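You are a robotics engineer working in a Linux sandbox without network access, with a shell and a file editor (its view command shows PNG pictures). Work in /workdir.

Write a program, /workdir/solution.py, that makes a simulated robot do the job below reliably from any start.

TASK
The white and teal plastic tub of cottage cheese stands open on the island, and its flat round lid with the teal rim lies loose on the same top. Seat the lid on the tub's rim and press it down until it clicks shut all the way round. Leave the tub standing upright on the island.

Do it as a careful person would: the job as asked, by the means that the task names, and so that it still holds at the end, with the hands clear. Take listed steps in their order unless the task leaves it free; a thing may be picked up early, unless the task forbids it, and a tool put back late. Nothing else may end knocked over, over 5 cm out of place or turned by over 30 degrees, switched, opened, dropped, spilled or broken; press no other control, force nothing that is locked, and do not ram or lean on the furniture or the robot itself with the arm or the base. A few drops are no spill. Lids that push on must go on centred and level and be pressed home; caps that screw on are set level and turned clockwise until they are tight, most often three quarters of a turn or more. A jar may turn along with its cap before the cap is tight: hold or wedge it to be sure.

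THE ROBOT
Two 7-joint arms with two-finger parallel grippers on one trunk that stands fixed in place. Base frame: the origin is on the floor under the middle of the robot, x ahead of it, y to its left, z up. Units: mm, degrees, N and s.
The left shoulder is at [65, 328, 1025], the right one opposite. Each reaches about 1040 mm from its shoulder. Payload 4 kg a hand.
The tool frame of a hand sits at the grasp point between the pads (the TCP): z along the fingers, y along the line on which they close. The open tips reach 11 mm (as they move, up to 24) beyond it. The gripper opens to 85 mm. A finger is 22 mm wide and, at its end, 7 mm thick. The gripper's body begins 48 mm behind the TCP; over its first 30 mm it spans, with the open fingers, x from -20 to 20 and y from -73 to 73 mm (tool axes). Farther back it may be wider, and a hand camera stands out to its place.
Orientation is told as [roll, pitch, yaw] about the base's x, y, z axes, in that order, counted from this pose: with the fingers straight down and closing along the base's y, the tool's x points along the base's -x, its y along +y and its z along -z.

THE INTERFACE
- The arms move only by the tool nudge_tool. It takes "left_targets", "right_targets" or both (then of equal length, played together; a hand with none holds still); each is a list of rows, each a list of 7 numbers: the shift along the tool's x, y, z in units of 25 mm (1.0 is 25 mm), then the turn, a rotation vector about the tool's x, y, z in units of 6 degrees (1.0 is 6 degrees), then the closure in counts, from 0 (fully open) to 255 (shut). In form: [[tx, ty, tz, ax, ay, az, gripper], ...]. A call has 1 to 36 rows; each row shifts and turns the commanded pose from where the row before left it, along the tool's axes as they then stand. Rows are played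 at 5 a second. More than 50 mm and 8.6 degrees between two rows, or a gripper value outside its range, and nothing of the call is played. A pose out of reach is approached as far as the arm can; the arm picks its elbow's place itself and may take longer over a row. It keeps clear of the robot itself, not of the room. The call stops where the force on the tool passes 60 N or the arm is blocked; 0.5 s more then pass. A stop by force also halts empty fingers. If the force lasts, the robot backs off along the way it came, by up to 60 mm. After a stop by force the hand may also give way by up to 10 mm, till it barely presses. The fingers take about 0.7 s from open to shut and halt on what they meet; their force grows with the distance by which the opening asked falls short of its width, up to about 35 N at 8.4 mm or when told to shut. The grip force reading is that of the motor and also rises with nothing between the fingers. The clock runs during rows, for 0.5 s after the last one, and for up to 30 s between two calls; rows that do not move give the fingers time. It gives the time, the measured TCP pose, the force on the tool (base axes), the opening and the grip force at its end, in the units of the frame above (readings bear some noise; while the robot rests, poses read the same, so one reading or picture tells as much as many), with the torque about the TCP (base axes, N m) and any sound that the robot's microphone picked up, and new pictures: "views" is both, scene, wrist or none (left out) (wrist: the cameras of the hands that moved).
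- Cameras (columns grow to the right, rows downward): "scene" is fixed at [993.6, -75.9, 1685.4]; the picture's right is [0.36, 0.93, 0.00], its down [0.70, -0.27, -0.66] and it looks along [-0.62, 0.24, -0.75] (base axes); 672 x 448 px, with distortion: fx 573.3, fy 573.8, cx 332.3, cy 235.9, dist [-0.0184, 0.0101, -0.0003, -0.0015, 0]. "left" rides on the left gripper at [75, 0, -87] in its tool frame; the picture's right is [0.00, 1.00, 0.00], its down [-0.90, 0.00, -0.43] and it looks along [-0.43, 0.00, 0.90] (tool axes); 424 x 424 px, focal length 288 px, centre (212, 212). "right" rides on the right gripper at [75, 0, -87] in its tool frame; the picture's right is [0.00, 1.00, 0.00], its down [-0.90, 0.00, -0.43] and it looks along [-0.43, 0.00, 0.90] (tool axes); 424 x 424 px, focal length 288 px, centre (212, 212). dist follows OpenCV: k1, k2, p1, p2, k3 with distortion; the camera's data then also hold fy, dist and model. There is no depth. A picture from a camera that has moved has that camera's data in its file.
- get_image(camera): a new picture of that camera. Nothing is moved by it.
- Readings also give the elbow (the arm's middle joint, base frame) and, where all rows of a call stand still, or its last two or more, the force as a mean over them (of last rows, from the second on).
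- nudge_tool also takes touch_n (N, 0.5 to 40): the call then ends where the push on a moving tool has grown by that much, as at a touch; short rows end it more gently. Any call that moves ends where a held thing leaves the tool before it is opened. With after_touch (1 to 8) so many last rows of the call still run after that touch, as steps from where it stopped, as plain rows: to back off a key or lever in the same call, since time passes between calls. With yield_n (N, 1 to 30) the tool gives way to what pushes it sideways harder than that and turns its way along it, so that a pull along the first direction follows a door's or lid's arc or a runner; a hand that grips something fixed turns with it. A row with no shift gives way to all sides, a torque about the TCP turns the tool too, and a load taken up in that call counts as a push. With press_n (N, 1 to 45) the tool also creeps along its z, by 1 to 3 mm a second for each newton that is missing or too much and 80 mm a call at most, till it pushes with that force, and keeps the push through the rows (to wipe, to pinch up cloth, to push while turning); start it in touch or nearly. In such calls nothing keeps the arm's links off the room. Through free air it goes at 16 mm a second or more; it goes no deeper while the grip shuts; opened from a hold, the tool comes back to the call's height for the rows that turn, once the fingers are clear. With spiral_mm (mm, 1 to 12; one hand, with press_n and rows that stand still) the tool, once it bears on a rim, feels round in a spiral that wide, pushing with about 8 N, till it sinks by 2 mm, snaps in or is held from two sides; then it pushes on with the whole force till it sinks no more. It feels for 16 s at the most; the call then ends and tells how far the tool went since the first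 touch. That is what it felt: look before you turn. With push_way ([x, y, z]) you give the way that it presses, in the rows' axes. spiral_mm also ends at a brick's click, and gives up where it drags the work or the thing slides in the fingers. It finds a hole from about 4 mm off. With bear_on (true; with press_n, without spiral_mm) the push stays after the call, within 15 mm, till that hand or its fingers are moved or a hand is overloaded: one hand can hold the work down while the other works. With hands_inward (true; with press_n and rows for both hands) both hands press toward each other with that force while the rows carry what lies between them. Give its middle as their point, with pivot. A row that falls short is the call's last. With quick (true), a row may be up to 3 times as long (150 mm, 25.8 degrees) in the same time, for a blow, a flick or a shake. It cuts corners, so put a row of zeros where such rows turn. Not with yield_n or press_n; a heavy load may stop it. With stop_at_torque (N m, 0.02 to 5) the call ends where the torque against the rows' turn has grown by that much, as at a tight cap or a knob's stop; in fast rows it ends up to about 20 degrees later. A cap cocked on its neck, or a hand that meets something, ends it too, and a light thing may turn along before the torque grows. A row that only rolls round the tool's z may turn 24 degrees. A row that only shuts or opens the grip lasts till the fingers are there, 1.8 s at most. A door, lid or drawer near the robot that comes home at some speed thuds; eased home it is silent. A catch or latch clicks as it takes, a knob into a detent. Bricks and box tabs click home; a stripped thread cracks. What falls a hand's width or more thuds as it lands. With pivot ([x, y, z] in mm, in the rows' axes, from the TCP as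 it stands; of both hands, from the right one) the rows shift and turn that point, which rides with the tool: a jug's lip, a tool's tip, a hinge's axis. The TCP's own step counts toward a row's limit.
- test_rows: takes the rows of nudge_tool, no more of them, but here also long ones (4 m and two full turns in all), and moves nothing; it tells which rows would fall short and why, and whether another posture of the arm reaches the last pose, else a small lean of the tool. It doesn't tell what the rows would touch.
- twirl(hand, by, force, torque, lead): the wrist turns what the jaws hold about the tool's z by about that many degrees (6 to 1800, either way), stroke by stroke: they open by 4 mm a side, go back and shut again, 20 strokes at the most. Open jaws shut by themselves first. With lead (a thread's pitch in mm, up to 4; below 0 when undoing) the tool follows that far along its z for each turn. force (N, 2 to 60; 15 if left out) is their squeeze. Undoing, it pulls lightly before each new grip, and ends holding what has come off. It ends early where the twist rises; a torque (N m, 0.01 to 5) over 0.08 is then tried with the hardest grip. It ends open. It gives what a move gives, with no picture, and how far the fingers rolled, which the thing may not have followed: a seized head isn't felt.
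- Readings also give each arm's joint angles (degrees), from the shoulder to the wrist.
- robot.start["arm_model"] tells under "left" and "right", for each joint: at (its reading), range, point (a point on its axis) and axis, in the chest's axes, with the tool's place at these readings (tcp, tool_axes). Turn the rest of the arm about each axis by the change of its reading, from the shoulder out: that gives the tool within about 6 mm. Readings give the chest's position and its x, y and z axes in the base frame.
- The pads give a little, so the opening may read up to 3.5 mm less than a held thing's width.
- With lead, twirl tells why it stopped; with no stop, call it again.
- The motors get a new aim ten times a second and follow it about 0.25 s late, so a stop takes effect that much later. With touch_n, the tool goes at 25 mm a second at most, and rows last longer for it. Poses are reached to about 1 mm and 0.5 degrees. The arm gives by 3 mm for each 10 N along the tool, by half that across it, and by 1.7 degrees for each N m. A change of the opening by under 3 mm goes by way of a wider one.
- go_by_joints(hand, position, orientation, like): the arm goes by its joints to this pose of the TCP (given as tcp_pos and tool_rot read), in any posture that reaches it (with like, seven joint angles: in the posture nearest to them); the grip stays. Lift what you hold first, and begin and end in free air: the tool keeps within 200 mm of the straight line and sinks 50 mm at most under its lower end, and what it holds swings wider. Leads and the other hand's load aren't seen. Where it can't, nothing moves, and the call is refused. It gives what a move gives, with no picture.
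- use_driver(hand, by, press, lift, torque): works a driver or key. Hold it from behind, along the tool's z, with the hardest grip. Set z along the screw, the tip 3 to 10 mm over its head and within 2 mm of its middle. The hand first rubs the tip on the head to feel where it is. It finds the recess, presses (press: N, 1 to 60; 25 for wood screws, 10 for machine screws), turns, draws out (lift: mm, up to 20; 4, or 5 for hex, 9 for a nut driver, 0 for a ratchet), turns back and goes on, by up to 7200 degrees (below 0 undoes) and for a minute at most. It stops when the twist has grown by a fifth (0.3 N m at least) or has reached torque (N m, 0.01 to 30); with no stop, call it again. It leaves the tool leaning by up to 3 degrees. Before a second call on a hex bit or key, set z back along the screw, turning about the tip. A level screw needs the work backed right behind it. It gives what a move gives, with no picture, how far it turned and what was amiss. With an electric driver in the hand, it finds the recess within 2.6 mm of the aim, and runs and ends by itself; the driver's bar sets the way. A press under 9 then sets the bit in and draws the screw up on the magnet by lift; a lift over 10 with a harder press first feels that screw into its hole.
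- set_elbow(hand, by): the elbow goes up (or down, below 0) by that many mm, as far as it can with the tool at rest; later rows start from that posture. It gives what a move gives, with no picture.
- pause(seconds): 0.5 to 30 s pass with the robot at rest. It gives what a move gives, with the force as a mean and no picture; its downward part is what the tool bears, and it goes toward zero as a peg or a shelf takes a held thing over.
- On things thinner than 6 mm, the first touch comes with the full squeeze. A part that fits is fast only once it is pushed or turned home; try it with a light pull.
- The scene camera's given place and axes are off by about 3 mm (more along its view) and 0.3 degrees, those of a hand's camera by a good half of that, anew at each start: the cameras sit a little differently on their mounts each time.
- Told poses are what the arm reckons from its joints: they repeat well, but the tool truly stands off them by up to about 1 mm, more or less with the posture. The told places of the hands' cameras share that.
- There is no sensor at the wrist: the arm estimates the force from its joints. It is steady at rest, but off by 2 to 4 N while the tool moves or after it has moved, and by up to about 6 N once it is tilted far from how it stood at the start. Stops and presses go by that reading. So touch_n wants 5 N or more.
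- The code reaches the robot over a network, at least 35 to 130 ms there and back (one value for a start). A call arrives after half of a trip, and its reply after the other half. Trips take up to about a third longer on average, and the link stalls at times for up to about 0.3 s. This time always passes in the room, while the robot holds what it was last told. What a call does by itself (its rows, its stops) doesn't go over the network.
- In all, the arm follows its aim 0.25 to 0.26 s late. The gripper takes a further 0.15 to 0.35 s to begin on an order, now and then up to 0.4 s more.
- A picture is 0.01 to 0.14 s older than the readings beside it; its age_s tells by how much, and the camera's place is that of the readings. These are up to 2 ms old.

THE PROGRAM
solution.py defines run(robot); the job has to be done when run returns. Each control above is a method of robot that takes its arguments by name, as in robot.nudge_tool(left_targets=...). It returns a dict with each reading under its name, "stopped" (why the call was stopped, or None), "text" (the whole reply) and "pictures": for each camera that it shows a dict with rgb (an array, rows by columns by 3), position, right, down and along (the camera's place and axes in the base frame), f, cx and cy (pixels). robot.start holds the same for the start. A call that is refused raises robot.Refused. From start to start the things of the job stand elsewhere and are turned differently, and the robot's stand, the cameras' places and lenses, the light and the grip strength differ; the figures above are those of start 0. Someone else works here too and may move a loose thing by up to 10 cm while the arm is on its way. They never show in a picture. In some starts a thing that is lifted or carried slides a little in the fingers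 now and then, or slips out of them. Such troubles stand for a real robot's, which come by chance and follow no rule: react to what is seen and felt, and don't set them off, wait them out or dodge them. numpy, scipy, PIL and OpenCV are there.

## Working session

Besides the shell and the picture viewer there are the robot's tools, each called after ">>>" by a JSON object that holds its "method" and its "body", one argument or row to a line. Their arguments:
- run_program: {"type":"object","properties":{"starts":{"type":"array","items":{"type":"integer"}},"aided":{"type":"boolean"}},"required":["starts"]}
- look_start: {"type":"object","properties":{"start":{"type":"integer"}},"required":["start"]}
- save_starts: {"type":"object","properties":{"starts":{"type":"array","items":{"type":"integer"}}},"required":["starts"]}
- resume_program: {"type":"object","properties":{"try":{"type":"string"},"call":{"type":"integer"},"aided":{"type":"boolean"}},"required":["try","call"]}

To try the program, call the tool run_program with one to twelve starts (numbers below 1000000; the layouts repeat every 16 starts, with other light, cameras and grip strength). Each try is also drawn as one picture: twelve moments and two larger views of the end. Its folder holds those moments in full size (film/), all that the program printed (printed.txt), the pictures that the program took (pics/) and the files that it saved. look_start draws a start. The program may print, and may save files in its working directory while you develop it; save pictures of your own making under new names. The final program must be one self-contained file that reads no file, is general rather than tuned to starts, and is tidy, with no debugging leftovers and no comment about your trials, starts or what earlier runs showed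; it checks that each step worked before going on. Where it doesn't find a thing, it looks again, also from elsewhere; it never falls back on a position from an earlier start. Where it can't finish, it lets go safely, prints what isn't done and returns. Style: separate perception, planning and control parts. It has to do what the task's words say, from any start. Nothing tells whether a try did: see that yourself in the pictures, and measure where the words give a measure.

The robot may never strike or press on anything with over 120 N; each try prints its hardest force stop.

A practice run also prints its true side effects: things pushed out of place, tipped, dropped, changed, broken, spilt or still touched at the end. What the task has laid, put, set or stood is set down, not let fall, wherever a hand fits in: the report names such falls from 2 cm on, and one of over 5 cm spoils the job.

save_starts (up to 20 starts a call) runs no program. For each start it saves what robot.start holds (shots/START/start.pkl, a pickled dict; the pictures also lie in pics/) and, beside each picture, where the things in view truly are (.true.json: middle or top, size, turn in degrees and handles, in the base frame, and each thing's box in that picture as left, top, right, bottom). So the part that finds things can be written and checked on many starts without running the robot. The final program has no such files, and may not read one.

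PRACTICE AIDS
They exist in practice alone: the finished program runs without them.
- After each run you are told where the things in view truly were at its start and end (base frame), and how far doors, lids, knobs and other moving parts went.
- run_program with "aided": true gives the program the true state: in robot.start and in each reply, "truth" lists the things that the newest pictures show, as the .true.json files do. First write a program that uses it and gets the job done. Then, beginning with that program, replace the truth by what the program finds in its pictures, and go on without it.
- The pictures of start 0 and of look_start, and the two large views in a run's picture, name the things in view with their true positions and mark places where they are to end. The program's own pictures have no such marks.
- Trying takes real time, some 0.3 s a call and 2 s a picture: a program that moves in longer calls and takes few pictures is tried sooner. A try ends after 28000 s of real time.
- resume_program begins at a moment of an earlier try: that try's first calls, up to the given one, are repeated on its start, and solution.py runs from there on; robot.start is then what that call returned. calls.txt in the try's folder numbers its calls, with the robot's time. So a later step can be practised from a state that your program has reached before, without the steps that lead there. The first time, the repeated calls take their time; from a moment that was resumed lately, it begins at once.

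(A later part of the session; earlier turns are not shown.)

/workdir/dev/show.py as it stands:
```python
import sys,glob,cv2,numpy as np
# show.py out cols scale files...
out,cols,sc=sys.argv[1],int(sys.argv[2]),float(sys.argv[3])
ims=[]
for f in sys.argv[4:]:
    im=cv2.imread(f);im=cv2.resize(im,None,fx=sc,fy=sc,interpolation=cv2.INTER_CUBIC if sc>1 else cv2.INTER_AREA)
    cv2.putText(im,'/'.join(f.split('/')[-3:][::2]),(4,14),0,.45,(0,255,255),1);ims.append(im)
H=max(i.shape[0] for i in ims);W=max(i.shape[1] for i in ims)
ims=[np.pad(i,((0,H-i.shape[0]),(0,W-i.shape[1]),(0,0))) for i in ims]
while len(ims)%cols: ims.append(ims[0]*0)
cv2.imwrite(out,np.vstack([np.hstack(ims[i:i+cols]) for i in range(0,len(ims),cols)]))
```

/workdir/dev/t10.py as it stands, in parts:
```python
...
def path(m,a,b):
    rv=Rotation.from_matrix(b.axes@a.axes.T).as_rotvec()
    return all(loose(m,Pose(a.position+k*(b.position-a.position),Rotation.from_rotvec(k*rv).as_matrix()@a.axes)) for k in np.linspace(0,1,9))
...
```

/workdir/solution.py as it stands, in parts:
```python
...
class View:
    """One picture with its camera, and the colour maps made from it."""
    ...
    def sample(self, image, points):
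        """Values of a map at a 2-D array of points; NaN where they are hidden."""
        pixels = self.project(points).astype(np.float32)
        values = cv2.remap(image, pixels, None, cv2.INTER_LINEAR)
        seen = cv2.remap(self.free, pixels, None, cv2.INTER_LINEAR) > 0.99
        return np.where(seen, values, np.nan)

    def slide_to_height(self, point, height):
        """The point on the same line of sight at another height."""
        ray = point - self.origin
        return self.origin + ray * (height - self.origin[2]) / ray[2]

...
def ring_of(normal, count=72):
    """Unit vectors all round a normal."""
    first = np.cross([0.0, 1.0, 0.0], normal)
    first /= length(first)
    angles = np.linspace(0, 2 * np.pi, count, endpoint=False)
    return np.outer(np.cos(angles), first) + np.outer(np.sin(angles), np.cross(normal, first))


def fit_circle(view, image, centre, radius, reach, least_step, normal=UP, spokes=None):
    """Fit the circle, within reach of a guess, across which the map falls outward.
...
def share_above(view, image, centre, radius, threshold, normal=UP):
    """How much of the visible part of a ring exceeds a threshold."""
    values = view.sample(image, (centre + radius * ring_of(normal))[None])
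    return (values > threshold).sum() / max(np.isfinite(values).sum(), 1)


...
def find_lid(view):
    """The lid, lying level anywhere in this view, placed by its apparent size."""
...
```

View /workdir/runs/077_start258686/film.png

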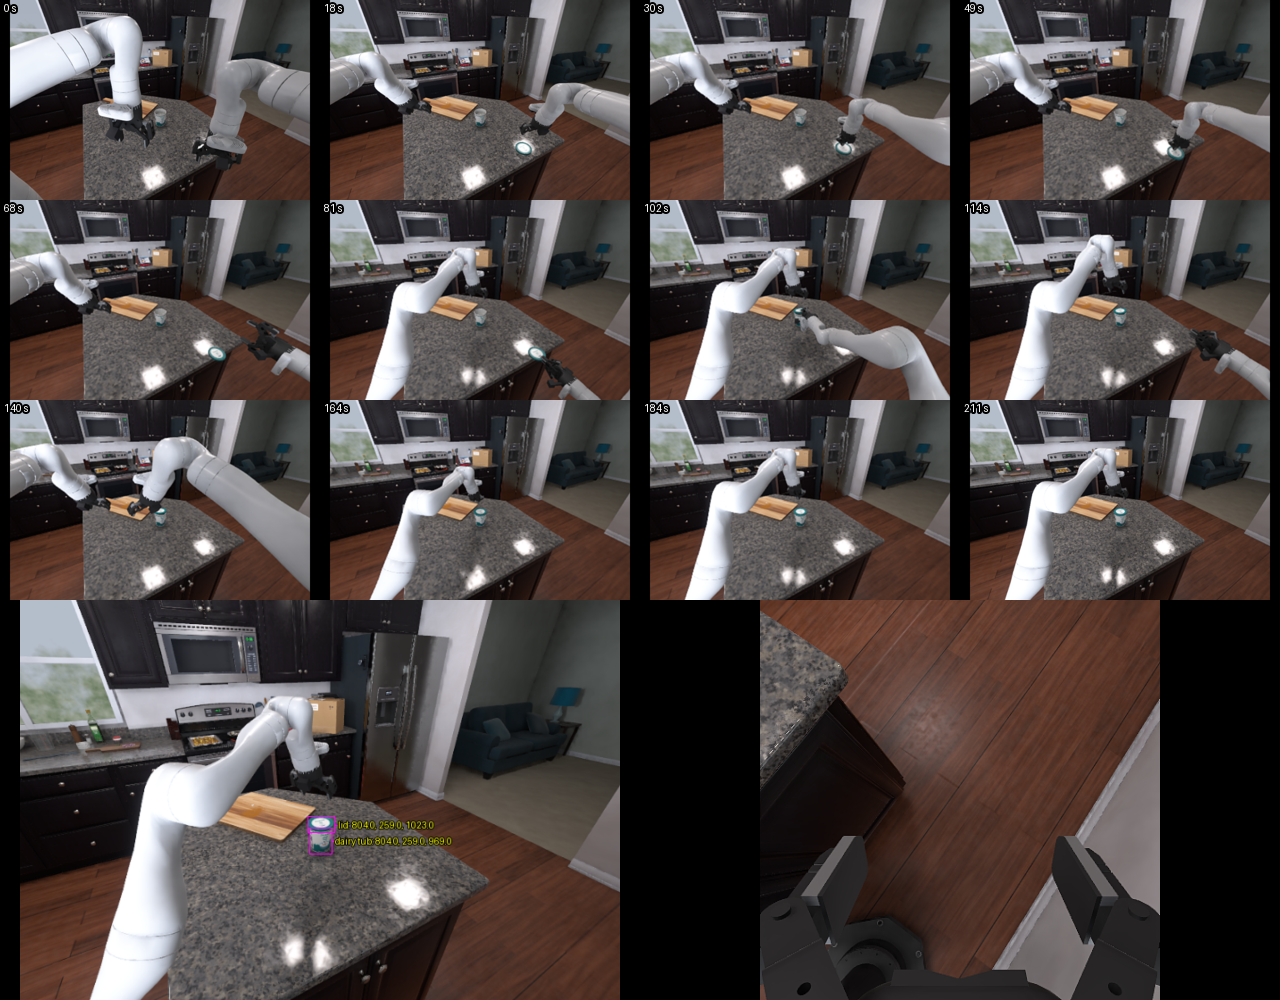

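```bash
cd /workdir && ls runs/077_start258686/pics/*.png | xargs -n1 basename | tr '\n' ' '; echo; tail -85 runs/077_start258686/calls.txt | tr '\n' ';'; cat dev/mk.sh; ls dev
```

```text
000_left.png 000_right.png 000_scene.png 001_right.png 002_left.png 007_right.png 009_right.png 010_scene.png 012_right.png 017_right.png 026_right.png 031_right.png 040_right.png 049_left.png 050_right.png 058_right.png 062_left.png 063_right.png 065_right.png 066_left.png 071_right.png 072_left.png 074_left.png 083_left.png 088_right.png 089_left.png 090_scene.png 096_right.png 098_right.png 101_right.png 105_left.png 107_left.png 109_left.png 113_left.png 122_left.png 125_left.png 132_left.png 136_left.png 154_left.png 
44 84.5 s nudge_tool;45 85.8 s nudge_tool;46 85.9 s get_image;47 89.4 s nudge_tool;48 90.9 s nudge_tool;49 91.0 s get_image;50 91.0 s get_image;51 93.5 s nudge_tool;52 93.6 s get_image;53 93.8 s get_image;54 96.3 s nudge_tool;55 97.1 s nudge_tool;56 97.8 s nudge_tool;57 97.9 s get_image;58 98.1 s get_image;59 99.7 s nudge_tool;60 99.8 s get_image;61 101.8 s nudge_tool;62 105.7 s nudge_tool;63 107.1 s nudge_tool;64 108.0 s nudge_tool;65 111.9 s nudge_tool;66 112.7 s nudge_tool;67 112.7 s get_image;68 113.7 s nudge_tool;69 115.9 s nudge_tool;70 117.6 s nudge_tool;71 117.7 s get_image;72 117.7 s get_image;73 117.8 s get_image;74 120.5 s nudge_tool;75 121.4 s nudge_tool;76 130.7 s go_by_joints;77 133.1 s nudge_tool;78 133.1 s get_image;79 135.7 s nudge_tool;80 135.8 s get_image;81 140.1 s nudge_tool;82 140.2 s get_image;83 145.0 s nudge_tool;84 147.7 s nudge_tool;85 147.8 s get_image;86 149.7 s nudge_tool;87 149.8 s get_image;88 151.3 s nudge_tool;89 151.4 s get_image;90 154.2 s nudge_tool;91 155.7 s nudge_tool;92 155.8 s get_image;93 157.2 s nudge_tool;94 159.2 s nudge_tool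;95 161.6 s nudge_tool;96 162.6 s nudge_tool;97 164.1 s nudge_tool;98 165.4 s nudge_tool;99 168.2 s nudge_tool;100 168.2 s get_image;101 171.0 s nudge_tool;102 172.5 s nudge_tool;103 172.6 s get_image;104 173.6 s nudge_tool;105 175.7 s nudge_tool;106 177.5 s nudge_tool;107 178.6 s nudge_tool;108 181.4 s nudge_tool;109 181.4 s get_image;110 184.2 s nudge_tool;111 185.8 s nudge_tool;112 185.8 s get_image;113 187.0 s nudge_tool;114 189.2 s nudge_tool;115 191.2 s nudge_tool;116 192.6 s nudge_tool;117 194.7 s nudge_tool;118 196.1 s nudge_tool;119 197.6 s nudge_tool;120 199.7 s nudge_tool;121 201.1 s nudge_tool;122 202.4 s nudge_tool;123 204.6 s nudge_tool;124 205.9 s nudge_tool;125 206.7 s nudge_tool;126 208.0 s nudge_tool;127 210.7 s nudge_tool;128 210.8 s get_image;#!/bin/bash
# mk.sh [trace names] [extra file]
cd /workdir; cat src/a_head.py src/b_perc.py src/c_plan.py src/d_ctrl.py > solution.py
if [ -n "$1" ]; then echo "_TRACE='$1'.split()" >> solution.py; cat dev/dbg.py >> solution.py; fi
if [ -n "$2" ]; then cat $2 >> solution.py; fi
python3 -m py_compile solution.py
data.py
dbg.py
e1.py
e10.py
e2.py
e3.py
e4.py
e5.py
e6.py
e7.py
e8.py
e9.py
fault.py
fm.sh
geo.py
lib.py
logall.py
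m0.png
m1.png
m2.png
m3.png
mk.sh
mont.py
o_003_scene.png
o_067_left.png
o_072_left.png
o_074_left.png
o_075_scene.png
o_081_scene.png
o_083_right.png
o_131_left.png
resume.py
show.py
solution_24of24.py
solution_v2.py
solution_v3.py
solution_v4.py
solution_v5.py
solution_v6.py
src_24of24
t1.py
t10.py
t11.py
t12.py
t13.py
t14.py
t15.py
t16.py
t17.py
t18.py
t19.py
t2.py
t20.py
t21.py
t22.py
t23.py
t24.py
t25.py
t26.py
t3.py
t30.py
t4.py
t5.py
t6.py
t7.py
t8.py
t9.py
trace
v.png
v_920058.png
v_920058b.png
v_ends.png
x1.py
x10.py
x11.py
x12.py
x13.py
x14.py
x15.py
x16.py
x17.py
x18.py
x19.py
x2.py
x20.py
x21.py
x22.py
x23.py
x3.py
x4.py
x5.py
x6.py
x7.py
x8.py
x9.py
```

```bash
cd /workdir && R=runs/077_start258686/pics; python3 dev/show.py /workdir/dev/v.png 4 1 $R/062_left.png $R/072_left.png $R/074_left.png $R/083_left.png $R/089_left.png $R/098_right.png $R/101_right.png $R/105_left.png $R/107_left.png $R/109_left.png $R/122_left.png $R/154_left.png
cat > dev/t31.py <<'EOF'
import sys, json, cv2, numpy as np
sys.path.insert(0,'/workdir')
import solution as S
R='/workdir/runs/077_start258686/pics/'
def load(n):
    d=json.load(open(R+n+'.json')); d['rgb']=cv2.imread(R+n+'.png')[...,::-1].copy(); return S.View(d), d
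for n in ('083_left','089_left','096_right','098_right','101_right','105_left','107_left','109_left','113_left','122_left','125_left','132_left','136_left','154_left'):
    v,d=load(n)
    l=S.find_lid(v)
    print(n,np.round(d['position']),np.round(d['along'],2),l and (l.top.round(1),l.face_up, v.slide_to_height(l.top,1027.8).round(1)))
EOF
python3 dev/t31.py
```

```text
083_left [ 789.  260. 1274.] [ 0.05 -0.01 -1.  ] None
089_left [ 769.  262. 1326.] [ 0.05 -0.01 -1.  ] None
096_right [ 626.   -9. 1365.] [ 0. -0. -1.] None
098_right [ 743. -335. 1358.] [ 0.15  0.   -0.99] None
101_right [ 469.  245. 1355.] [ 0.12  0.17 -0.98] (array([874.6, 275.6, 964.7]), True, array([ 809. ,  270.6, 1027.8]))
105_left [ 798.  285. 1369.] [ 0.25 -0.02 -0.97] (array([ 809.8,  261.7, 1023.3]), True, array([ 809.7,  262. , 1027.8]))
107_left [ 795.  262. 1288.] [ 0.05 -0.   -1.  ] (array([ 808.9,  262. , 1023.6]), True, array([ 808.7,  262. , 1027.8]))
109_left [ 790.  259. 1272.] [ 0.05 -0.   -1.  ] (array([ 808.9,  262.3, 1022.8]), True, array([ 808.5,  262.2, 1027.8]))
113_left [ 814.  260. 1193.] [ 0.17 -0.01 -0.99] None
122_left [ 790.  259. 1273.] [ 0.05 -0.01 -1.  ] (array([ 802.6,  257.9, 1022.2]), True, array([ 802.3,  258. , 1027.8]))
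125_left [ 832.  254. 1190.] [-0.01  0.   -1.  ] (array([ 802. ,  258.1, 1022.3]), True, array([ 803. ,  258. , 1027.8]))
132_left [ 789.  260. 1273.] [ 0.05 -0.   -1.  ] (array([ 803. ,  258.1, 1022.1]), True, array([ 802.7,  258.2, 1027.8]))
136_left [ 832.  254. 1191.] [-0.01  0.   -1.  ] (array([ 802.5,  258.1, 1022.3]), True, array([ 803.5,  257.9, 1027.8]))
154_left [ 789.  259. 1274.] [ 0.05 -0.   -1.  ] (array([ 803.4,  258. , 1022.5]), True, array([ 803.1,  258. , 1027.8]))
```

View /workdir/dev/v.png

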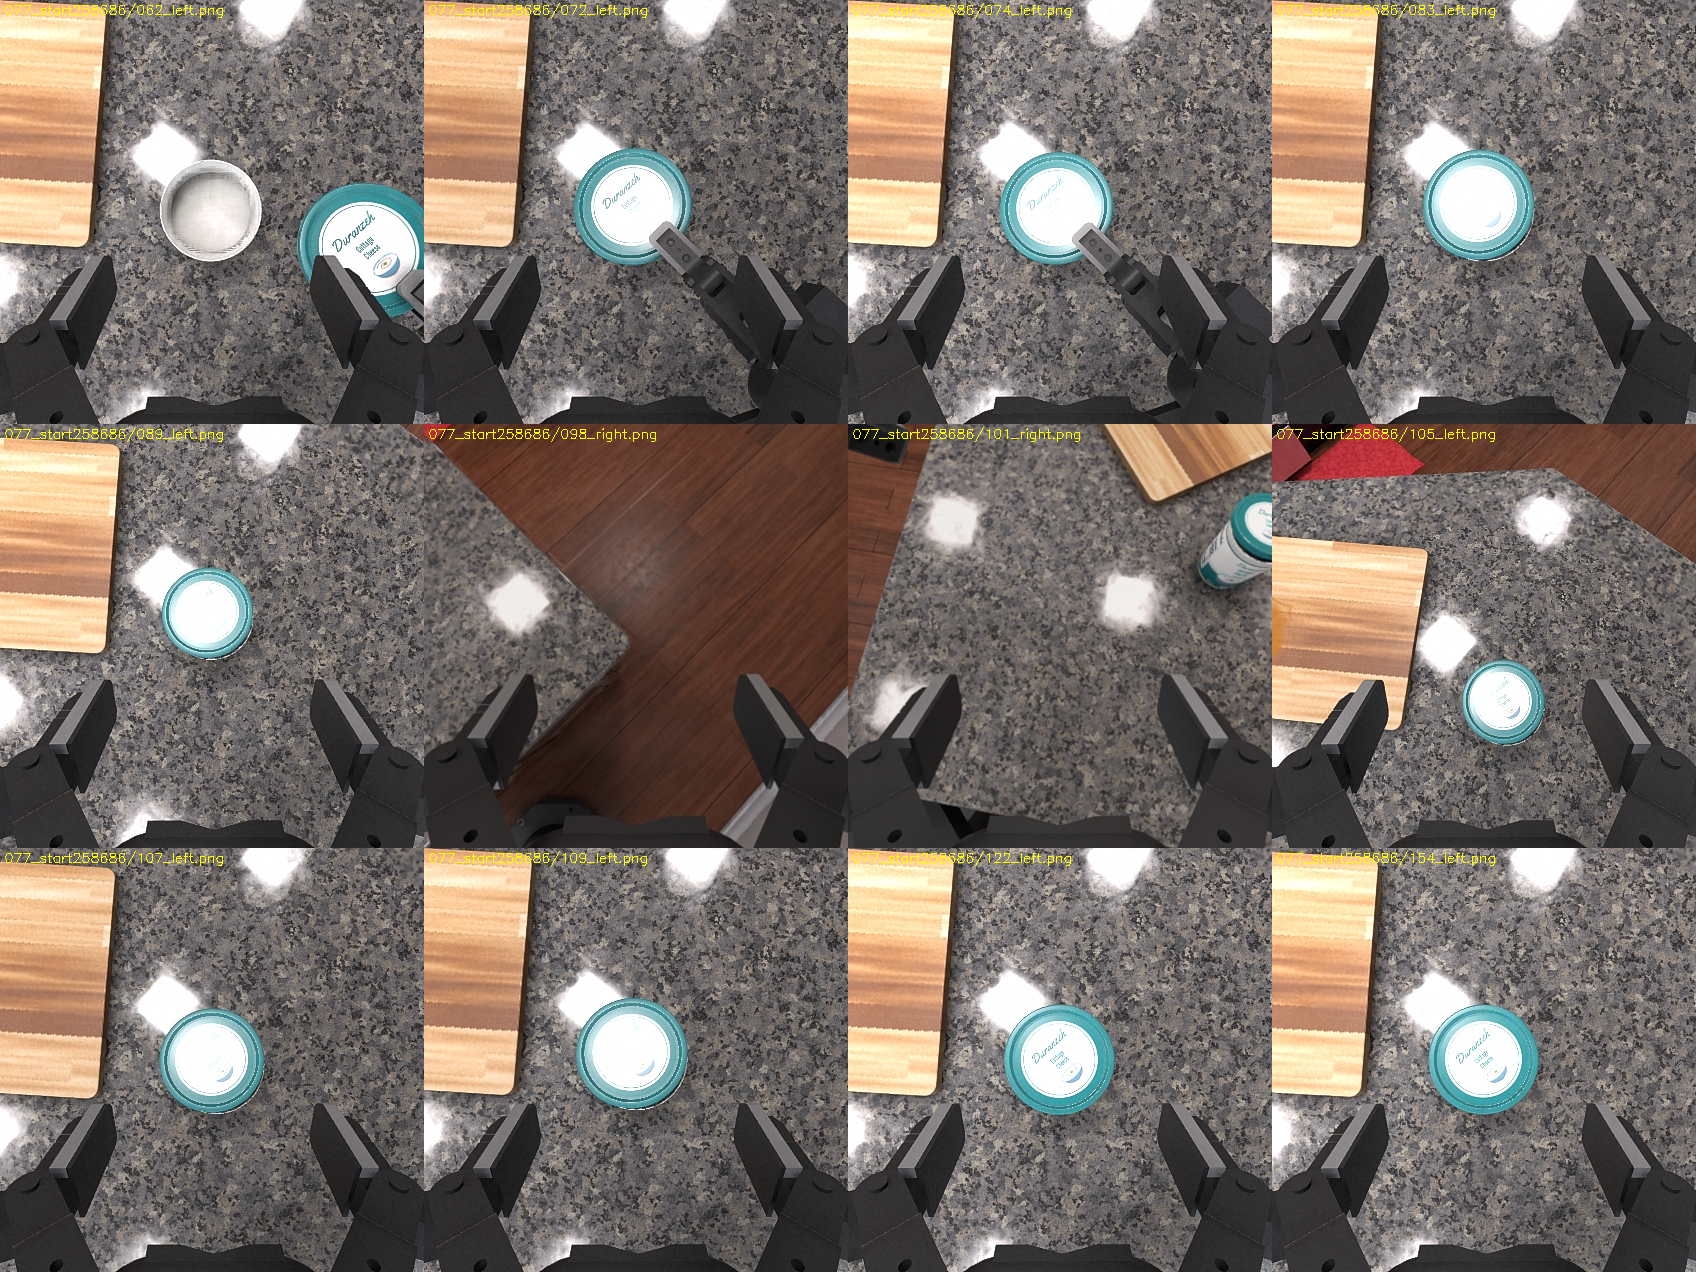

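```bash
cd /workdir && cat dev/dbg.py; echo ------; cat dev/logall.py; echo ------; cat dev/resume.py; echo -----; cat dev/fm.sh; echo ----; cat dev/fault.py; ls dev/trace | head
```

```text
# ---- dev only ----
np.set_printoptions(precision=1, suppress=True, linewidth=200)
_last={}
_call0=Link.call
def _watch(self,control,**a):
    r=_call0(self,control,**a)
    for q in r.get('truth',[]):
        if q['name'] in('lid','dairy tub'):
            c=np.array(q['centre']);o=_last.get(q['name'])
            if o is not None and q['name']!='lid' and length(c-o['centre'])>6: print('   >> TUB MOVED',o['centre'],c,self.readings['t'])
            _last[q['name']]=q
    if r.get('heard'): print('   heard',r['heard'],r['t'],{k:v for k,v in a.items() if k in('press_n','touch_n','spiral_mm')})
    st=r.get('stopped')
    if st and 'as much as was asked' not in st: print('   stop',r['t'],st[:130])
    for k in r:
        if 'out of reach' in k: print('   reach',r['t'],k[:5],str(r[k])[:120])
    return r
Link.call=_watch
def _truth(job):
    return ' '.join(f"{k[-3:]}{[int(v) for v in q['centre']]}t{q['tilt']}" for k,q in sorted(_last.items()))
def _wrap(name):
    f=getattr(Job,name)
    def g(self,*a,**k):
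        try: r=f(self,*a,**k)
        except Setback as e:
            print('!!',self.link.readings['t'],name,e,_truth(self));raise
        o=r
        if name=='choose_pinch': o=(r[1].side,round(r[0].cost),r[0].spot.round().tolist(),round(heading_of(r[0].axes[:,2])),int(r[0].axes[2,1]))
        if name=='locate_lid': o=(r.top,r.face_up)
        if name=='lid_on_tub': o=r-self.rim
        if name=='press_at': o=(round(self.watcher.fingertip[2],1),self.watcher._reading('wrist_force'))
        if name=='drag' and r: o=round(r,1)
        if name in('locate_tub','bring_to_tub'): o=self.rim
        if name=='hook_on': o=self.other(self.watcher)._reading('joint angles').round()
        print(f"{self.link.readings['t']:.0f}",name,o,_truth(self));return r
    setattr(Job,name,g)
for _n in _TRACE: _wrap(_n)
------
_call=Link.call
def _logged(self,control,**a):
    r=_call(self,control,**a)
    T={q['name']:q for q in self.readings.get('truth',[])}
    q=T.get('lid');t=T.get('dairy tub')
    s='left' if 'left_targets' in a or a.get('hand')=='left' or a.get('camera')=='left' else 'right'
    print(f"{self.readings['t']:.1f}",control[:5],s[0],{k:v for k,v in a.items() if k in('press_n','touch_n','spiral_mm')},self.readings[s+'_tcp_pos'],self.readings[s+'_wrist_force'],'HEARD '+str(r['heard']) if r.get('heard') else '',q and (q['centre'],q['tilt'],q['foot_top_z']),t and (t['centre'][:2],t['tilt']),(r.get('stopped') or '')[28:60])
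    return r
Link.call=_logged
------

_MODEL={'left': {'at': [107.28, -12.4, 62.91, 74.83, 11.75, 110.46, 139.1], 'range': [[-175.0, 175.0], [-126.0, 126.0], [-175.0, 175.0], [2.0, 145.0], [-175.0, 175.0], [-117.0, 117.0], [-175.0, 175.0]], 'point': [[60.0, 330.0, -128.4], [65.1, 328.4, 0.0], [84.6, 369.7, 205.5], [93.6, 408.4, 412.2], [237.1, 276.5, 486.3], [312.2, 211.6, 523.4], [312.1, 211.3, 355.9]], 'axis': [[0.0, 0.0, -1.0], [0.9549, -0.2971, 0.0], [0.0638, 0.2051, 0.9767], [0.6931, 0.695, -0.1912], [0.7097, -0.6115, 0.35], [0.6529, 0.7574, -0.0005], [0.0001, -0.0007, -1.0]], 'slides': [False, False, False, False, False, False, False], 'tcp': [312.1, 211.2, 213.9], 'tool_axes': [[-1.0, -0.0023, -0.0001], [-0.0023, 1.0, -0.0007], [0.0001, -0.0007, -1.0]]}, 'right': {'at': [40.57, 14.82, -1.55, 67.9, 0.45, 97.22, 138.02], 'range': [[-175.0, 175.0], [-126.0, 126.0], [-175.0, 175.0], [2.0, 145.0], [-175.0, 175.0], [-117.0, 117.0], [-175.0, 175.0]], 'point': [[60.0, -330.0, -128.4], [63.5, -334.1, 0.0], [108.5, -303.9, 203.4], [145.1, -264.2, 406.8], [294.4, -121.1, 433.3], [372.4, -50.6, 446.7], [372.5, -50.5, 279.3]], 'axis': [[0.0, 0.0, 1.0], [-0.6504, 0.7596, 0.0], [-0.1943, -0.1663, -0.9667], [-0.67, 0.7423, 0.0069], [-0.7369, -0.664, -0.1269], [-0.6693, 0.743, -0.0008], [-0.0014, -0.0001, 1.0]], 'slides': [False, False, False, False, False, False, False], 'tcp': [372.7, -50.4, 137.2], 'tool_axes': [[-1.0, -0.0005, -0.0014], [-0.0005, 1.0, 0.0001], [0.0014, 0.0001, -1.0]]}}
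def resumed(robot,closures=(0,0),rim=None):
    job=Job.__new__(Job)
    robot.start.setdefault("arm_model",_MODEL)
    robot.start.setdefault("chest position",[0,-0.3,1025.])
    job.link=Link(robot)
    if "left_tcp_pos" not in robot.start or "right_tcp_pos" not in robot.start: job.link.call("pause",seconds=0.5)
    job.arms=[Arm(job.link,s) for s in("right","left")]
    for a,c in zip(job.arms,closures): a.closure=c
    job.hand_views=[];job.start_height=1160;job.overhead={a:a.pose.axes[2,2]<-0.3 for a in job.arms}
    job.table=914.;job.table_felt=True;job.rim=None if rim is None else np.array(rim,float);job.picked_at=None;job.hold_retried=False;job.watcher=job.arms[1];job.survey=[]
    return job
-----
#!/bin/bash
cd /workdir; (cat dev/fault.py; echo "_MODES=$1") > /tmp/x.py; dev/mk.sh "${2:-locate_lid choose_pinch pick_up hook_on press_shut}" /tmp/x.py
----

# ---- fault injection (dev only) ----
import traceback
_run=run
def _once(name,fault,after=False):
    f=getattr(Job,name);state={'n':0}
    def g(self,*a,**k):
        if state['n']==0 and not after:
            state['n']=1;r=fault(self,*a,**k)
            if r is not None: a=r
        out=f(self,*a,**k)
        if state['n']==0 and after:
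            state['n']=1;fault(self,*a,**k)
        return out
    setattr(Job,name,g)
def _drop(job,arm,*a):
    arm.grip(100);arm.try_move(arm.aim.position-40*arm.aim.axes[:,2]);arm.grip(SHUT);arm.view()
    print('   INJECT drop',_truth(job))
def _flipdrop(job,arm,*a):
    arm.roll_over();arm.move_by(-110*UP);_drop(job,arm)
def _dropover(job,arm,*a):
    h=job.hook_pose(arm,0);arm.move(h.position+14*UP+_OFF@np.array([level(h.axes[:,2]),np.cross(UP,h.axes[:,2])]),h.axes);_drop(job,arm)
def _rimoff(job,arm,*a):
    job.rim=job.rim+np.array([-50,70,0]);print('   INJECT rim')
def _lidoff(job,arm,middle,face_up,axes):
    print('   INJECT lid');return (arm,middle+70*np.cross(UP,axes[:,2]),face_up,axes)
def _sag(job,arm,*a):
    arm.grip(_SAG);arm.grip(SHUT);arm.view();print('   INJECT sag',arm.gap,_truth(job))
def _never(job,*a,**k): raise Setback('injected')
_OFF=np.array([0,0.]);_SAG=210
def run(robot):
    global _OFF,_SAG,plan_pinch
    tub=[q for q in robot.start['truth'] if q['name']=='dairy tub'][0]['centre']
    key=min(_KEYS,key=lambda k:length(np.array(_KEYS[k])-tub[:2]));mode=_MODES.get(key,'');print('MODE',key,mode)
    m=mode.split() or [""]
    if m[0]=='drop': _once('bring_to_tub',_drop)
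    if m[0]=='flip': _once('bring_to_tub',_flipdrop)
    if m[0]=='beside': _once('hook_on',_drop)
    if m[0]=='over': _OFF=np.array(m[1:],float);_once('hook_on',_dropover)
    if m[0]=='rim': _once('bring_to_tub',_rimoff)
    if m[0]=='lid': _once('pick_up',_lidoff)
    if m[0]=='sag': _SAG=int(m[1]);_once('bring_to_tub',_sag)
    if m[0]=='never':
        lu=Job.line_up;c2={'n':0}
        def l2(self,arm):
            c2['n']+=1
            if c2['n']<=int(m[1]): raise Setback('injected')
            return lu(self,arm)
        Job.line_up=l2
    if m[0]=='left':
        pp=plan_pinch;plan_pinch=lambda model,*a: pp(model,*a) if model.shoulder[1]>0 else None
    if m[0]=='blind':
        fl=Job.lid_in;cnt={'n':0}
        def li(self,v):
            cnt['n']+=1
            return None if cnt['n']<=int(m[1]) else fl(self,v)
        Job.lid_in=li
    _run(robot)
_KEYS={0:(709,247),1:(498,257),2:(479,175),3:(545,59),4:(774,223),5:(637,131),6:(544,95),7:(737,262),8:(701,-67),9:(778,-21),10:(452,398),11:(593,104)}
dev/trace
```

```bash
cd /workdir && cat > dev/t32.py <<'EOF'
import sys, json, cv2, numpy as np
sys.path.insert(0,'/workdir')
import solution as S
R='/workdir/runs/077_start258686/pics/'
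def load(n):
    d=json.load(open(R+n+'.json')); d['rgb']=cv2.imread(R+n+'.png')[...,::-1].copy(); return S.View(d), d
for n in ('072_left','074_left','083_left','089_left','105_left','107_left','109_left','113_left','122_left'):
    v,d=load(n)
    g=np.array([808.6,262.1,1026.8]) if n>'08' and n<'12' else np.array([803,259,1027.])
    lab=S.fit_circle(v,v.red,g,S.LABEL_RADIUS,11,0.15)
    rim=S.fit_circle(v,v.teal,g,S.LID_RADIUS,6,0.15)
    print(n,'label',lab and (lab.centre.round(1),round(lab.radius,2),round(lab.share,2)),'rim',rim and (rim.centre.round(1),round(rim.radius,2),round(rim.share,2)))
    c=lab.centre if lab else g
    print('   share', [round(S.share_above(v,v.teal,c,k*33.8,0.15),2) for k in (0.8,1.1,1.2,1.3,1.35,1.4)], 'median teal',[round(float(np.nanmedian(v.sample(v.teal,(c+k*33.8*S.ring_of(S.UP))[None]))),2) for k in (0.8,1.1,1.2,1.3,1.35,1.4)])
EOF
python3 dev/t32.py;  R=runs/077_start258686/pics; python3 - <<'EOF'
import cv2,numpy as np
R='/workdir/runs/077_start258686/pics/'
ims=[cv2.resize(cv2.imread(R+n+'.png')[130:290,130:290],None,fx=3,fy=3,interpolation=cv2.INTER_CUBIC) for n in ('074_left','083_left')]+[cv2.resize(cv2.imread(R+'113_left.png'),(480,480))]
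cv2.imwrite('/workdir/dev/v.png',np.hstack(ims))
EOF
```

```text
072_left label (array([ 806.6,  260.5, 1027. ]), np.float64(35.43), np.float64(0.78)) rim (array([ 804.4,  262.4, 1027. ]), np.float64(48.65), np.float64(0.64))
   share [np.float64(0.0), np.float64(0.79), np.float64(0.86), np.float64(0.9), np.float64(0.9), np.float64(0.9)] median teal [0.04, 0.32, 0.33, 0.5, 0.42, 0.42]
074_left label (array([ 805.2,  260.9, 1027. ]), np.float64(34.15), np.float64(0.75)) rim (array([ 805.3,  259.7, 1027. ]), np.float64(48.12), np.float64(0.54))
   share [np.float64(0.0), np.float64(0.76), np.float64(0.9), np.float64(0.9), np.float64(0.9), np.float64(0.81)] median teal [0.04, 0.33, 0.31, 0.41, 0.4, 0.4]
083_left label (array([ 808.2,  262. , 1026.8]), np.float64(40.25), np.float64(1.0)) rim (array([ 808. ,  262.1, 1026.8]), np.float64(47.89), np.float64(0.82))
   share [np.float64(0.0), np.float64(1.0), np.float64(1.0), np.float64(1.0), np.float64(1.0), np.float64(0.85)] median teal [0.04, 0.29, 0.41, 0.37, 0.43, 0.33]
089_left label (array([ 808.5,  262.1, 1026.8]), np.float64(40.01), np.float64(1.0)) rim (array([ 808.1,  262.3, 1026.8]), np.float64(48.1), np.float64(0.79))
   share [np.float64(0.0), np.float64(0.82), np.float64(1.0), np.float64(1.0), np.float64(1.0), np.float64(0.79)] median teal [0.04, 0.23, 0.4, 0.35, 0.39, 0.32]
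105_left label (array([ 809.7,  262. , 1026.8]), np.float64(33.36), np.float64(0.78)) rim (array([ 809.3,  262. , 1026.8]), np.float64(48.34), np.float64(0.99))
   share [np.float64(0.0), np.float64(0.81), np.float64(1.0), np.float64(1.0), np.float64(1.0), np.float64(1.0)] median teal [0.04, 0.32, 0.4, 0.38, 0.41, 0.32]
107_left label (array([ 808.7,  262. , 1026.8]), np.float64(33.27), np.float64(1.0)) rim (array([ 808.1,  261.8, 1026.8]), np.float64(47.95), np.float64(0.83))
   share [np.float64(0.0), np.float64(1.0), np.float64(1.0), np.float64(1.0), np.float64(1.0), np.float64(0.82)] median teal [0.04, 0.29, 0.41, 0.37, 0.43, 0.33]
109_left label (array([ 808.5,  262.2, 1026.8]), np.float64(33.13), np.float64(1.0)) rim (array([ 807.9,  262. , 1026.8]), np.float64(47.83), np.float64(0.81))
   share [np.float64(0.0), np.float64(1.0), np.float64(1.0), np.float64(1.0), np.float64(1.0), np.float64(0.81)] median teal [0.04, 0.29, 0.41, 0.37, 0.43, 0.32]
113_left label (array([ 808.6,  261.9, 1026.8]), np.float64(33.07), np.float64(0.68)) rim (array([ 807.9,  261.5, 1026.8]), np.float64(47.56), np.float64(0.56))
   share [np.float64(0.0), np.float64(0.72), np.float64(0.69), np.float64(0.68), np.float64(0.65), np.float64(0.39)] median teal [0.04, 0.27, 0.44, 0.34, 0.41, 0.07]
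122_left label (array([ 802.3,  258. , 1027. ]), np.float64(33.03), np.float64(1.0)) rim (array([ 802.3,  258.1, 1027. ]), np.float64(47.4), np.float64(0.89))
   share [np.float64(0.0), np.float64(1.0), np.float64(1.0), np.float64(1.0), np.float64(1.0), np.float64(0.86)] median teal [0.04, 0.61, 0.58, 0.56, 0.54, 0.27]
```

View /workdir/dev/v.png

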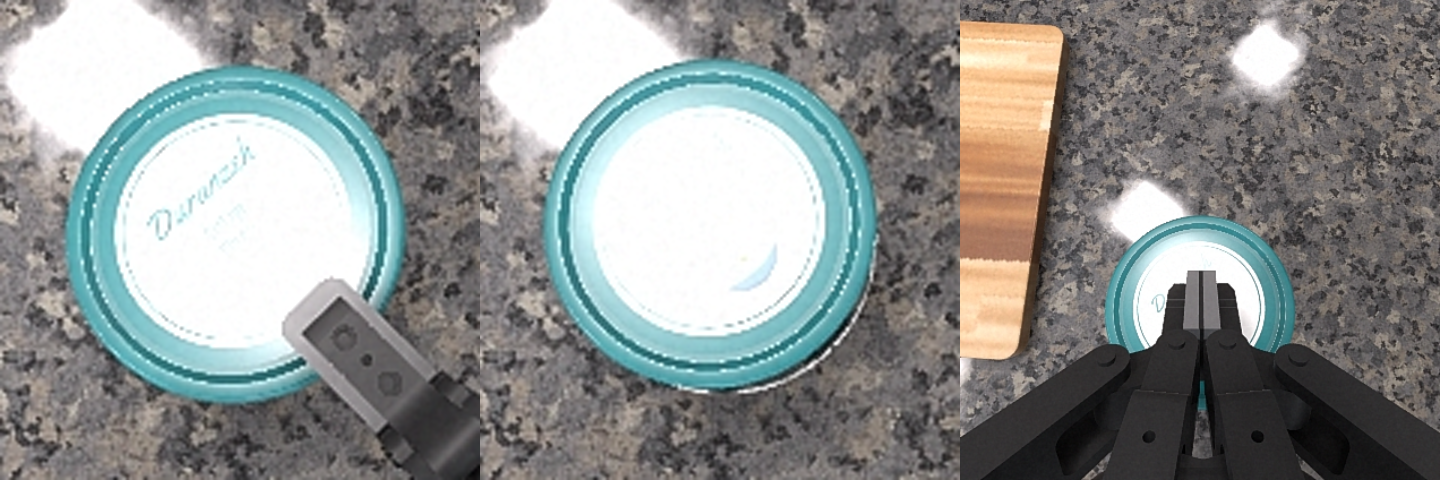

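```bash
cd /workdir && cat > solution.py <<'EOF'
def run(robot):
    print({k: robot.start.get(k) for k in ("t", "heard", "stopped", "left_tcp_pos", "left_wrist_force")})
    print(robot.start.get("text"))
    for cam in ("left", "scene"):
        r = robot.get_image(camera=cam)
        for q in r.get("truth", []):
            if q["name"] in ("lid", "dairy tub"):
                print(q)
EOF
```

```text
(no output)
```

>>> {"method": "resume_program", "body": {
  "try": "077_start258686",
  "call": 105,
  "aided": true
}}

```text
start 258686: the program ran to its end; ended at 177 s after 2 calls; force stops 0; side effects: yoghurt tub/cap is still touched; picture: runs/078_start258686/film.png
truly, at the start (base frame, mm): dairy tub middle [804.0, 260.0, 969.0], turned -49.0 degrees; lid middle [643.0, -64.0, 919.0], turned -45.0 degrees
truly, at the end (base frame, mm): dairy tub middle [804.0, 259.0, 969.0], turned -49.0 degrees; lid middle [804.0, 259.0, 1022.0], turned -52.0 degrees; large paddle board middle [972.0, 662.0, 922.0], turned -99.0 degrees
truly, parts that move: island cupboard right door turns from 0 (shut) to 95 (open) degrees: 0 at the start, 0 to 0 on the way, 0 at the end
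{'t': 176.5, 'heard': 'snap', 'stopped': None, 'left_tcp_pos': [801.9, 256.7, 1052.8], 'left_wrist_force': [-6.6, 0.7, 21.5]}
t: 176.5
left_tcp_pos: [801.9, 256.7, 1052.8]
left_tool_rot: [-0.1, 26.5, 173.9]
left_wrist_force: [-6.6, 0.7, 21.5]
left_mean force: [-3.69, 0.16, 13.28]
left_ft_torque: [0.04, 0.04, -0.02]
left_finger_gap: 0.0
left_grip_force: 35.3
left_joint angles: [2.7, 44.6, -7.6, 44.9, 6.4, 64.2, -2.2]
left_elbow: [355.1, 321.9, 1325.1]
right_tcp_pos: [462.1, -464.3, 1214.0]
right_tool_rot: [-0.5, 35.0, 169.8]
right_wrist_force: [-2.0, 1.0, 1.3]
right_mean force: [-1.95, 1.02, 1.19]
right_ft_torque: [-0.07, -0.12, 0.1]
right_finger_gap: 84.8
right_grip_force: 0.2
right_joint angles: [17.8, -11.7, 32.7, 94.6, 2.8, 60.5, 5.6]
right_elbow: [-16.0, -360.9, 1437.1]
left joints allow a turn about the tool's z of: [190.0, -190.0]
chest position: [-0.7, -0.1, 1024.8]
chest axes: [[1.0, 0.0, 0.0008], [0.0, 1.0, 0.0002], [-0.0008, -0.0002, 1.0]]
head pan, tilt: [17.9, 29.6]
heard: snap
{'name': 'dairy tub', 'centre': [804.0, 259.0, 969.0], 'size': [90.0, 90.0, 109.0], 'yaw': -49.0, 'tilt': 0, 'foot_top_z': [914.0, 1023.0]}
{'name': 'lid', 'centre': [804.0, 259.0, 1022.0], 'size': [98.0, 98.0, 10.0], 'yaw': -52.0, 'tilt': 0, 'foot_top_z': [1017.0, 1027.0]}
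{'name': 'dairy tub', 'centre': [804.0, 259.0, 969.0], 'size': [90.0, 90.0, 109.0], 'yaw': -49.0, 'tilt': 0, 'foot_top_z': [914.0, 1023.0]}
{'name': 'lid', 'centre': [804.0, 259.0, 1022.0], 'size': [98.0, 98.0, 10.0], 'yaw': -52.0, 'tilt': 0, 'foot_top_z': [1017.0, 1027.0]}
```

>>> {"method": "resume_program", "body": {
  "try": "077_start258686",
  "call": 128,
  "aided": true
}}

```text
start 258686: the program ran to its end; ended at 213 s after 2 calls; force stops 0; side effects: none; picture: runs/079_start258686/film.png
truly, at the start (base frame, mm): dairy tub middle [804.0, 260.0, 969.0], turned -49.0 degrees; lid middle [643.0, -64.0, 919.0], turned -45.0 degrees
truly, at the end (base frame, mm): dairy tub middle [804.0, 259.0, 969.0], turned -49.0 degrees; lid middle [804.0, 259.0, 1022.0], turned -52.0 degrees
{'t': 212.5, 'heard': None, 'stopped': None, 'left_tcp_pos': [765.6, 262.2, 1161.6], 'left_wrist_force': [-1.7, 0.7, 0.3]}
taken
{'name': 'dairy tub', 'centre': [804.0, 259.0, 969.0], 'size': [90.0, 90.0, 109.0], 'yaw': -49.0, 'tilt': 0, 'foot_top_z': [914.0, 1023.0]}
{'name': 'lid', 'centre': [804.0, 259.0, 1022.0], 'size': [98.0, 98.0, 10.0], 'yaw': -52.0, 'tilt': 0, 'foot_top_z': [1017.0, 1027.0]}
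{'name': 'dairy tub', 'centre': [804.0, 259.0, 969.0], 'size': [90.0, 90.0, 109.0], 'yaw': -49.0, 'tilt': 0, 'foot_top_z': [914.0, 1023.0]}
{'name': 'lid', 'centre': [804.0, 259.0, 1022.0], 'size': [98.0, 98.0, 10.0], 'yaw': -52.0, 'tilt': 0, 'foot_top_z': [1017.0, 1027.0]}
```

>>> {"method": "resume_program", "body": {
  "try": "077_start258686",
  "call": 100,
  "aided": true
}}

```text
start 258686: the program ran to its end; ended at 167 s after 2 calls; force stops 0; side effects: none; picture: runs/080_start258686/film.png
truly, at the start (base frame, mm): dairy tub middle [804.0, 260.0, 969.0], turned -49.0 degrees; lid middle [643.0, -64.0, 919.0], turned -45.0 degrees
truly, at the end (base frame, mm): dairy tub middle [804.0, 259.0, 969.0], turned -49.0 degrees; lid middle [804.0, 260.0, 1023.0], turned -52.0 degrees
truly, parts that move: island cupboard right door turns from 0 (shut) to 95 (open) degrees: 0 at the start, 0 to 0 on the way, 0 at the end
{'t': 167.2, 'heard': None, 'stopped': None, 'left_tcp_pos': [764.8, 262.6, 1160.3], 'left_wrist_force': [-0.3, 0.4, 1.5]}
taken
{'name': 'dairy tub', 'centre': [804.0, 259.0, 969.0], 'size': [90.0, 90.0, 109.0], 'yaw': -49.0, 'tilt': 0, 'foot_top_z': [914.0, 1023.0]}
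{'name': 'lid', 'centre': [804.0, 260.0, 1023.0], 'size': [98.0, 98.0, 10.0], 'yaw': -52.0, 'tilt': 0, 'foot_top_z': [1019.0, 1028.0]}
{'name': 'dairy tub', 'centre': [804.0, 259.0, 969.0], 'size': [90.0, 90.0, 109.0], 'yaw': -49.0, 'tilt': 0, 'foot_top_z': [914.0, 1023.0]}
{'name': 'lid', 'centre': [804.0, 260.0, 1023.0], 'size': [98.0, 98.0, 10.0], 'yaw': -52.0, 'tilt': 0, 'foot_top_z': [1019.0, 1028.0]}
```

```bash
cd /workdir && dev/mk.sh && md5sum solution.py dev/solution_v6.py && ls runs/078_start258686/pics runs/079_start258686/pics runs/080_start258686/pics | tail -40
cat > dev/t33.py <<'EOF'
import sys, json, glob, cv2, numpy as np
sys.path.insert(0,'/workdir')
import solution as S
def load(f):
    d=json.load(open(f[:-4]+'.json')); d['rgb']=cv2.imread(f)[...,::-1].copy(); return S.View(d), d
for run in sys.argv[1:]:
    fs=sorted(glob.glob(run+'/pics/*_left.png')+glob.glob(run+'/pics/*_right.png'))
    side=fs[-1].split('_')[-1]
    fs=[f for f in fs if f.endswith(side)]
    last=np.array(json.load(open(fs[-1][:-4]+'.json'))['position'])
    out=[]
    for f in fs[-7:]:
        v,d=load(f)
        if np.linalg.norm(v.origin-last)>6: continue
        l=S.find_lid(v)
        if l and abs(l.top[2]-1027)<15: out.append((f.split('/')[-1][:3],round(float(l.top[2]),2)))
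    print(run.split('/')[-1],out, 'last-third last', round(out[-1][1]-out[-3][1],2) if len(out)>2 else '')
EOF
python3 dev/t33.py runs/07[4567]_start* runs/079_start* runs/080_start*
```

```text
2b72ed98e382d6a11e4bdc9241703736  solution.py
2b72ed98e382d6a11e4bdc9241703736  dev/solution_v6.py
runs/078_start258686/pics:
131_left.json
131_left.png
132_scene.json
132_scene.png

runs/079_start258686/pics:
157_left.json
157_left.png
158_left.json
158_left.png
159_scene.json
159_scene.png

runs/080_start258686/pics:
124_left.json
124_left.png
125_left.json
125_left.png
126_scene.json
126_scene.png
074_start176004 [('085', 1026.33), ('101', 1024.02), ('112', 1022.69), ('134', 1022.91)] last-third last -1.11
074_start382004 [('072', 1030.25), ('087', 1028.23), ('097', 1027.21), ('120', 1027.05)] last-third last -1.18
074_start425930 [('067', 1029.09), ('084', 1026.83), ('095', 1025.48), ('118', 1025.58)] last-third last -1.25
074_start499822 [('081', 1031.69), ('094', 1030.06), ('105', 1028.93), ('127', 1028.89)] last-third last -1.17
074_start524259 [('074', 1033.68), ('083', 1027.11), ('094', 1025.79), ('117', 1025.71)] last-third last -1.4
074_start598319 [('062', 1033.25), ('072', 1026.2), ('083', 1025.28), ('105', 1025.15)] last-third last -1.05
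074_start685678 [('084', 1028.55), ('100', 1026.89), ('110', 1025.9), ('133', 1026.05)] last-third last -0.84
074_start719741 [('081', 1024.34), ('095', 1022.97), ('105', 1021.96), ('128', 1021.39)] last-third last -1.58
074_start765259 [('084', 1032.6), ('099', 1031.75), ('109', 1030.28), ('132', 1030.39)] last-third last -1.36
074_start869945 [('087', 1020.61), ('102', 1022.32), ('112', 1021.06), ('135', 1020.83)] last-third last -1.49
074_start886433 [('058', 1033.32), ('068', 1026.79), ('079', 1025.66), ('103', 1025.66)] last-third last -1.13
074_start941552 [('058', 1041.95), ('064', 1032.63), ('073', 1026.76), ('084', 1025.17), ('107', 1025.11)] last-third last -1.65
075_start191559 [('077', 1034.98), ('087', 1027.5), ('097', 1026.38), ('120', 1026.28)] last-third last -1.22
075_start328005 [('074', 1022.16), ('088', 1023.04), ('098', 1021.77), ('121', 1021.65)] last-third last -1.39
075_start536825 [('073', 1042.0), ('075', 1034.22), ('084', 1025.43), ('103', 1024.9), ('125', 1024.94)] last-third last -0.49
075_start557948 [('070', 1030.08), ('084', 1027.97), ('095', 1026.72), ('118', 1026.97)] last-third last -1.0
075_start718267 [('067', 1028.32), ('083', 1026.96), ('094', 1026.08), ('116', 1026.12)] last-third last -0.84
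075_start726253 [('084', 1028.09), ('097', 1025.92), ('108', 1024.48), ('130', 1024.48)] last-third last -1.44
075_start7832 [('166', 1024.14), ('180', 1022.87), ('190', 1021.86), ('211', 1021.75)] last-third last -1.12
075_start89746 [('083', 1028.86), ('098', 1027.34), ('108', 1026.19), ('131', 1026.09)] last-third last -1.25
075_start912031 [('058', 1035.11), ('068', 1028.94), ('079', 1027.94), ('101', 1028.05)] last-third last -0.89
075_start913846 [('142', 1029.87), ('154', 1027.45), ('164', 1026.24), ('185', 1026.53)] last-third last -0.92
075_start917040 [('070', 1039.22), ('073', 1028.59), ('082', 1022.7), ('093', 1021.43), ('116', 1021.6)] last-third last -1.1
075_start920058 [('170', 1029.52), ('185', 1027.27), ('195', 1026.37), ('216', 1026.48)] last-third last -0.79
076_start192129 [('068', 1023.21), ('083', 1024.35), ('094', 1023.01), ('116', 1022.98)] last-third last -1.37
076_start211525 [('072', 1034.44), ('081', 1026.97), ('092', 1025.68), ('114', 1025.8)] last-third last -1.17
076_start320100 [('070', 1031.01), ('085', 1028.9), ('096', 1027.8), ('119', 1027.84)] last-third last -1.06
076_start431608 [('102', 1031.38), ('110', 1025.61), ('121', 1024.57), ('142', 1024.55)] last-third last -1.06
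076_start494512 [('077', 1033.94), ('086', 1025.98), ('097', 1025.12), ('120', 1025.19)] last-third last -0.79
076_start608035 [('073', 1035.14), ('082', 1027.29), ('093', 1025.83), ('116', 1025.93)] last-third last -1.36
076_start753034 [('082', 1024.35), ('096', 1024.23), ('111', 1020.36), ('133', 1020.47)] last-third last -3.76
076_start760263 [('085', 1026.3), ('098', 1025.19), ('109', 1024.2), ('131', 1024.16)] last-third last -1.03
076_start765234 [('082', 1026.93), ('095', 1027.23), ('106', 1025.97), ('128', 1026.02)] last-third last -1.21
076_start795593 [('084', 1021.71), ('108', 1025.25), ('124', 1022.9), ('146', 1023.24)] last-third last -2.01
076_start797083 [('131', 1032.26), ('147', 1030.66), ('157', 1029.32), ('178', 1029.55)] last-third last -1.11
076_start931990 [('088', 1034.0), ('101', 1031.48), ('111', 1029.98), ('134', 1030.1)] last-third last -1.38
077_start258686 [('109', 1022.85), ('122', 1022.24), ('132', 1022.08), ('154', 1022.5)] last-third last 0.26
077_start279708 [('083', 1032.16), ('097', 1031.17), ('107', 1029.84), ('130', 1029.7)] last-third last -1.47
077_start372979 [('082', 1027.19), ('096', 1025.13), ('106', 1024.03), ('129', 1024.01)] last-third last -1.12
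077_start437668 [('059', 1035.93), ('068', 1030.03), ('080', 1027.4), ('103', 1027.3)] last-third last -2.73
077_start524098 [('082', 1027.76), ('098', 1025.1), ('108', 1024.25), ('131', 1024.16)] last-third last -0.94
077_start554549 [('081', 1026.09), ('098', 1025.84), ('108', 1022.91), ('131', 1023.21)] last-third last -2.63
077_start560685 [('059', 1032.2), ('068', 1023.93), ('079', 1022.52), ('102', 1022.26)] last-third last -1.67
077_start647159 [('076', 1032.01), ('086', 1026.53), ('096', 1025.13), ('119', 1025.01)] last-third last -1.52
077_start668655 [('058', 1032.24), ('068', 1025.07), ('079', 1024.18), ('102', 1024.12)] last-third last -0.95
077_start764710 [('088', 1028.91), ('102', 1026.58), ('113', 1025.45), ('135', 1025.41)] last-third last -1.17
077_start772545 [('072', 1032.5), ('082', 1025.32), ('093', 1024.73), ('115', 1024.54)] last-third last -0.78
077_start853648 [('085', 1027.67), ('099', 1027.8), ('115', 1024.67), ('137', 1024.43)] last-third last -3.37
079_start258686 [('157', 1021.36), ('158', 1021.4)] last-third last 
080_start258686 [('124', 1022.05), ('125', 1021.94)] last-third last 
```

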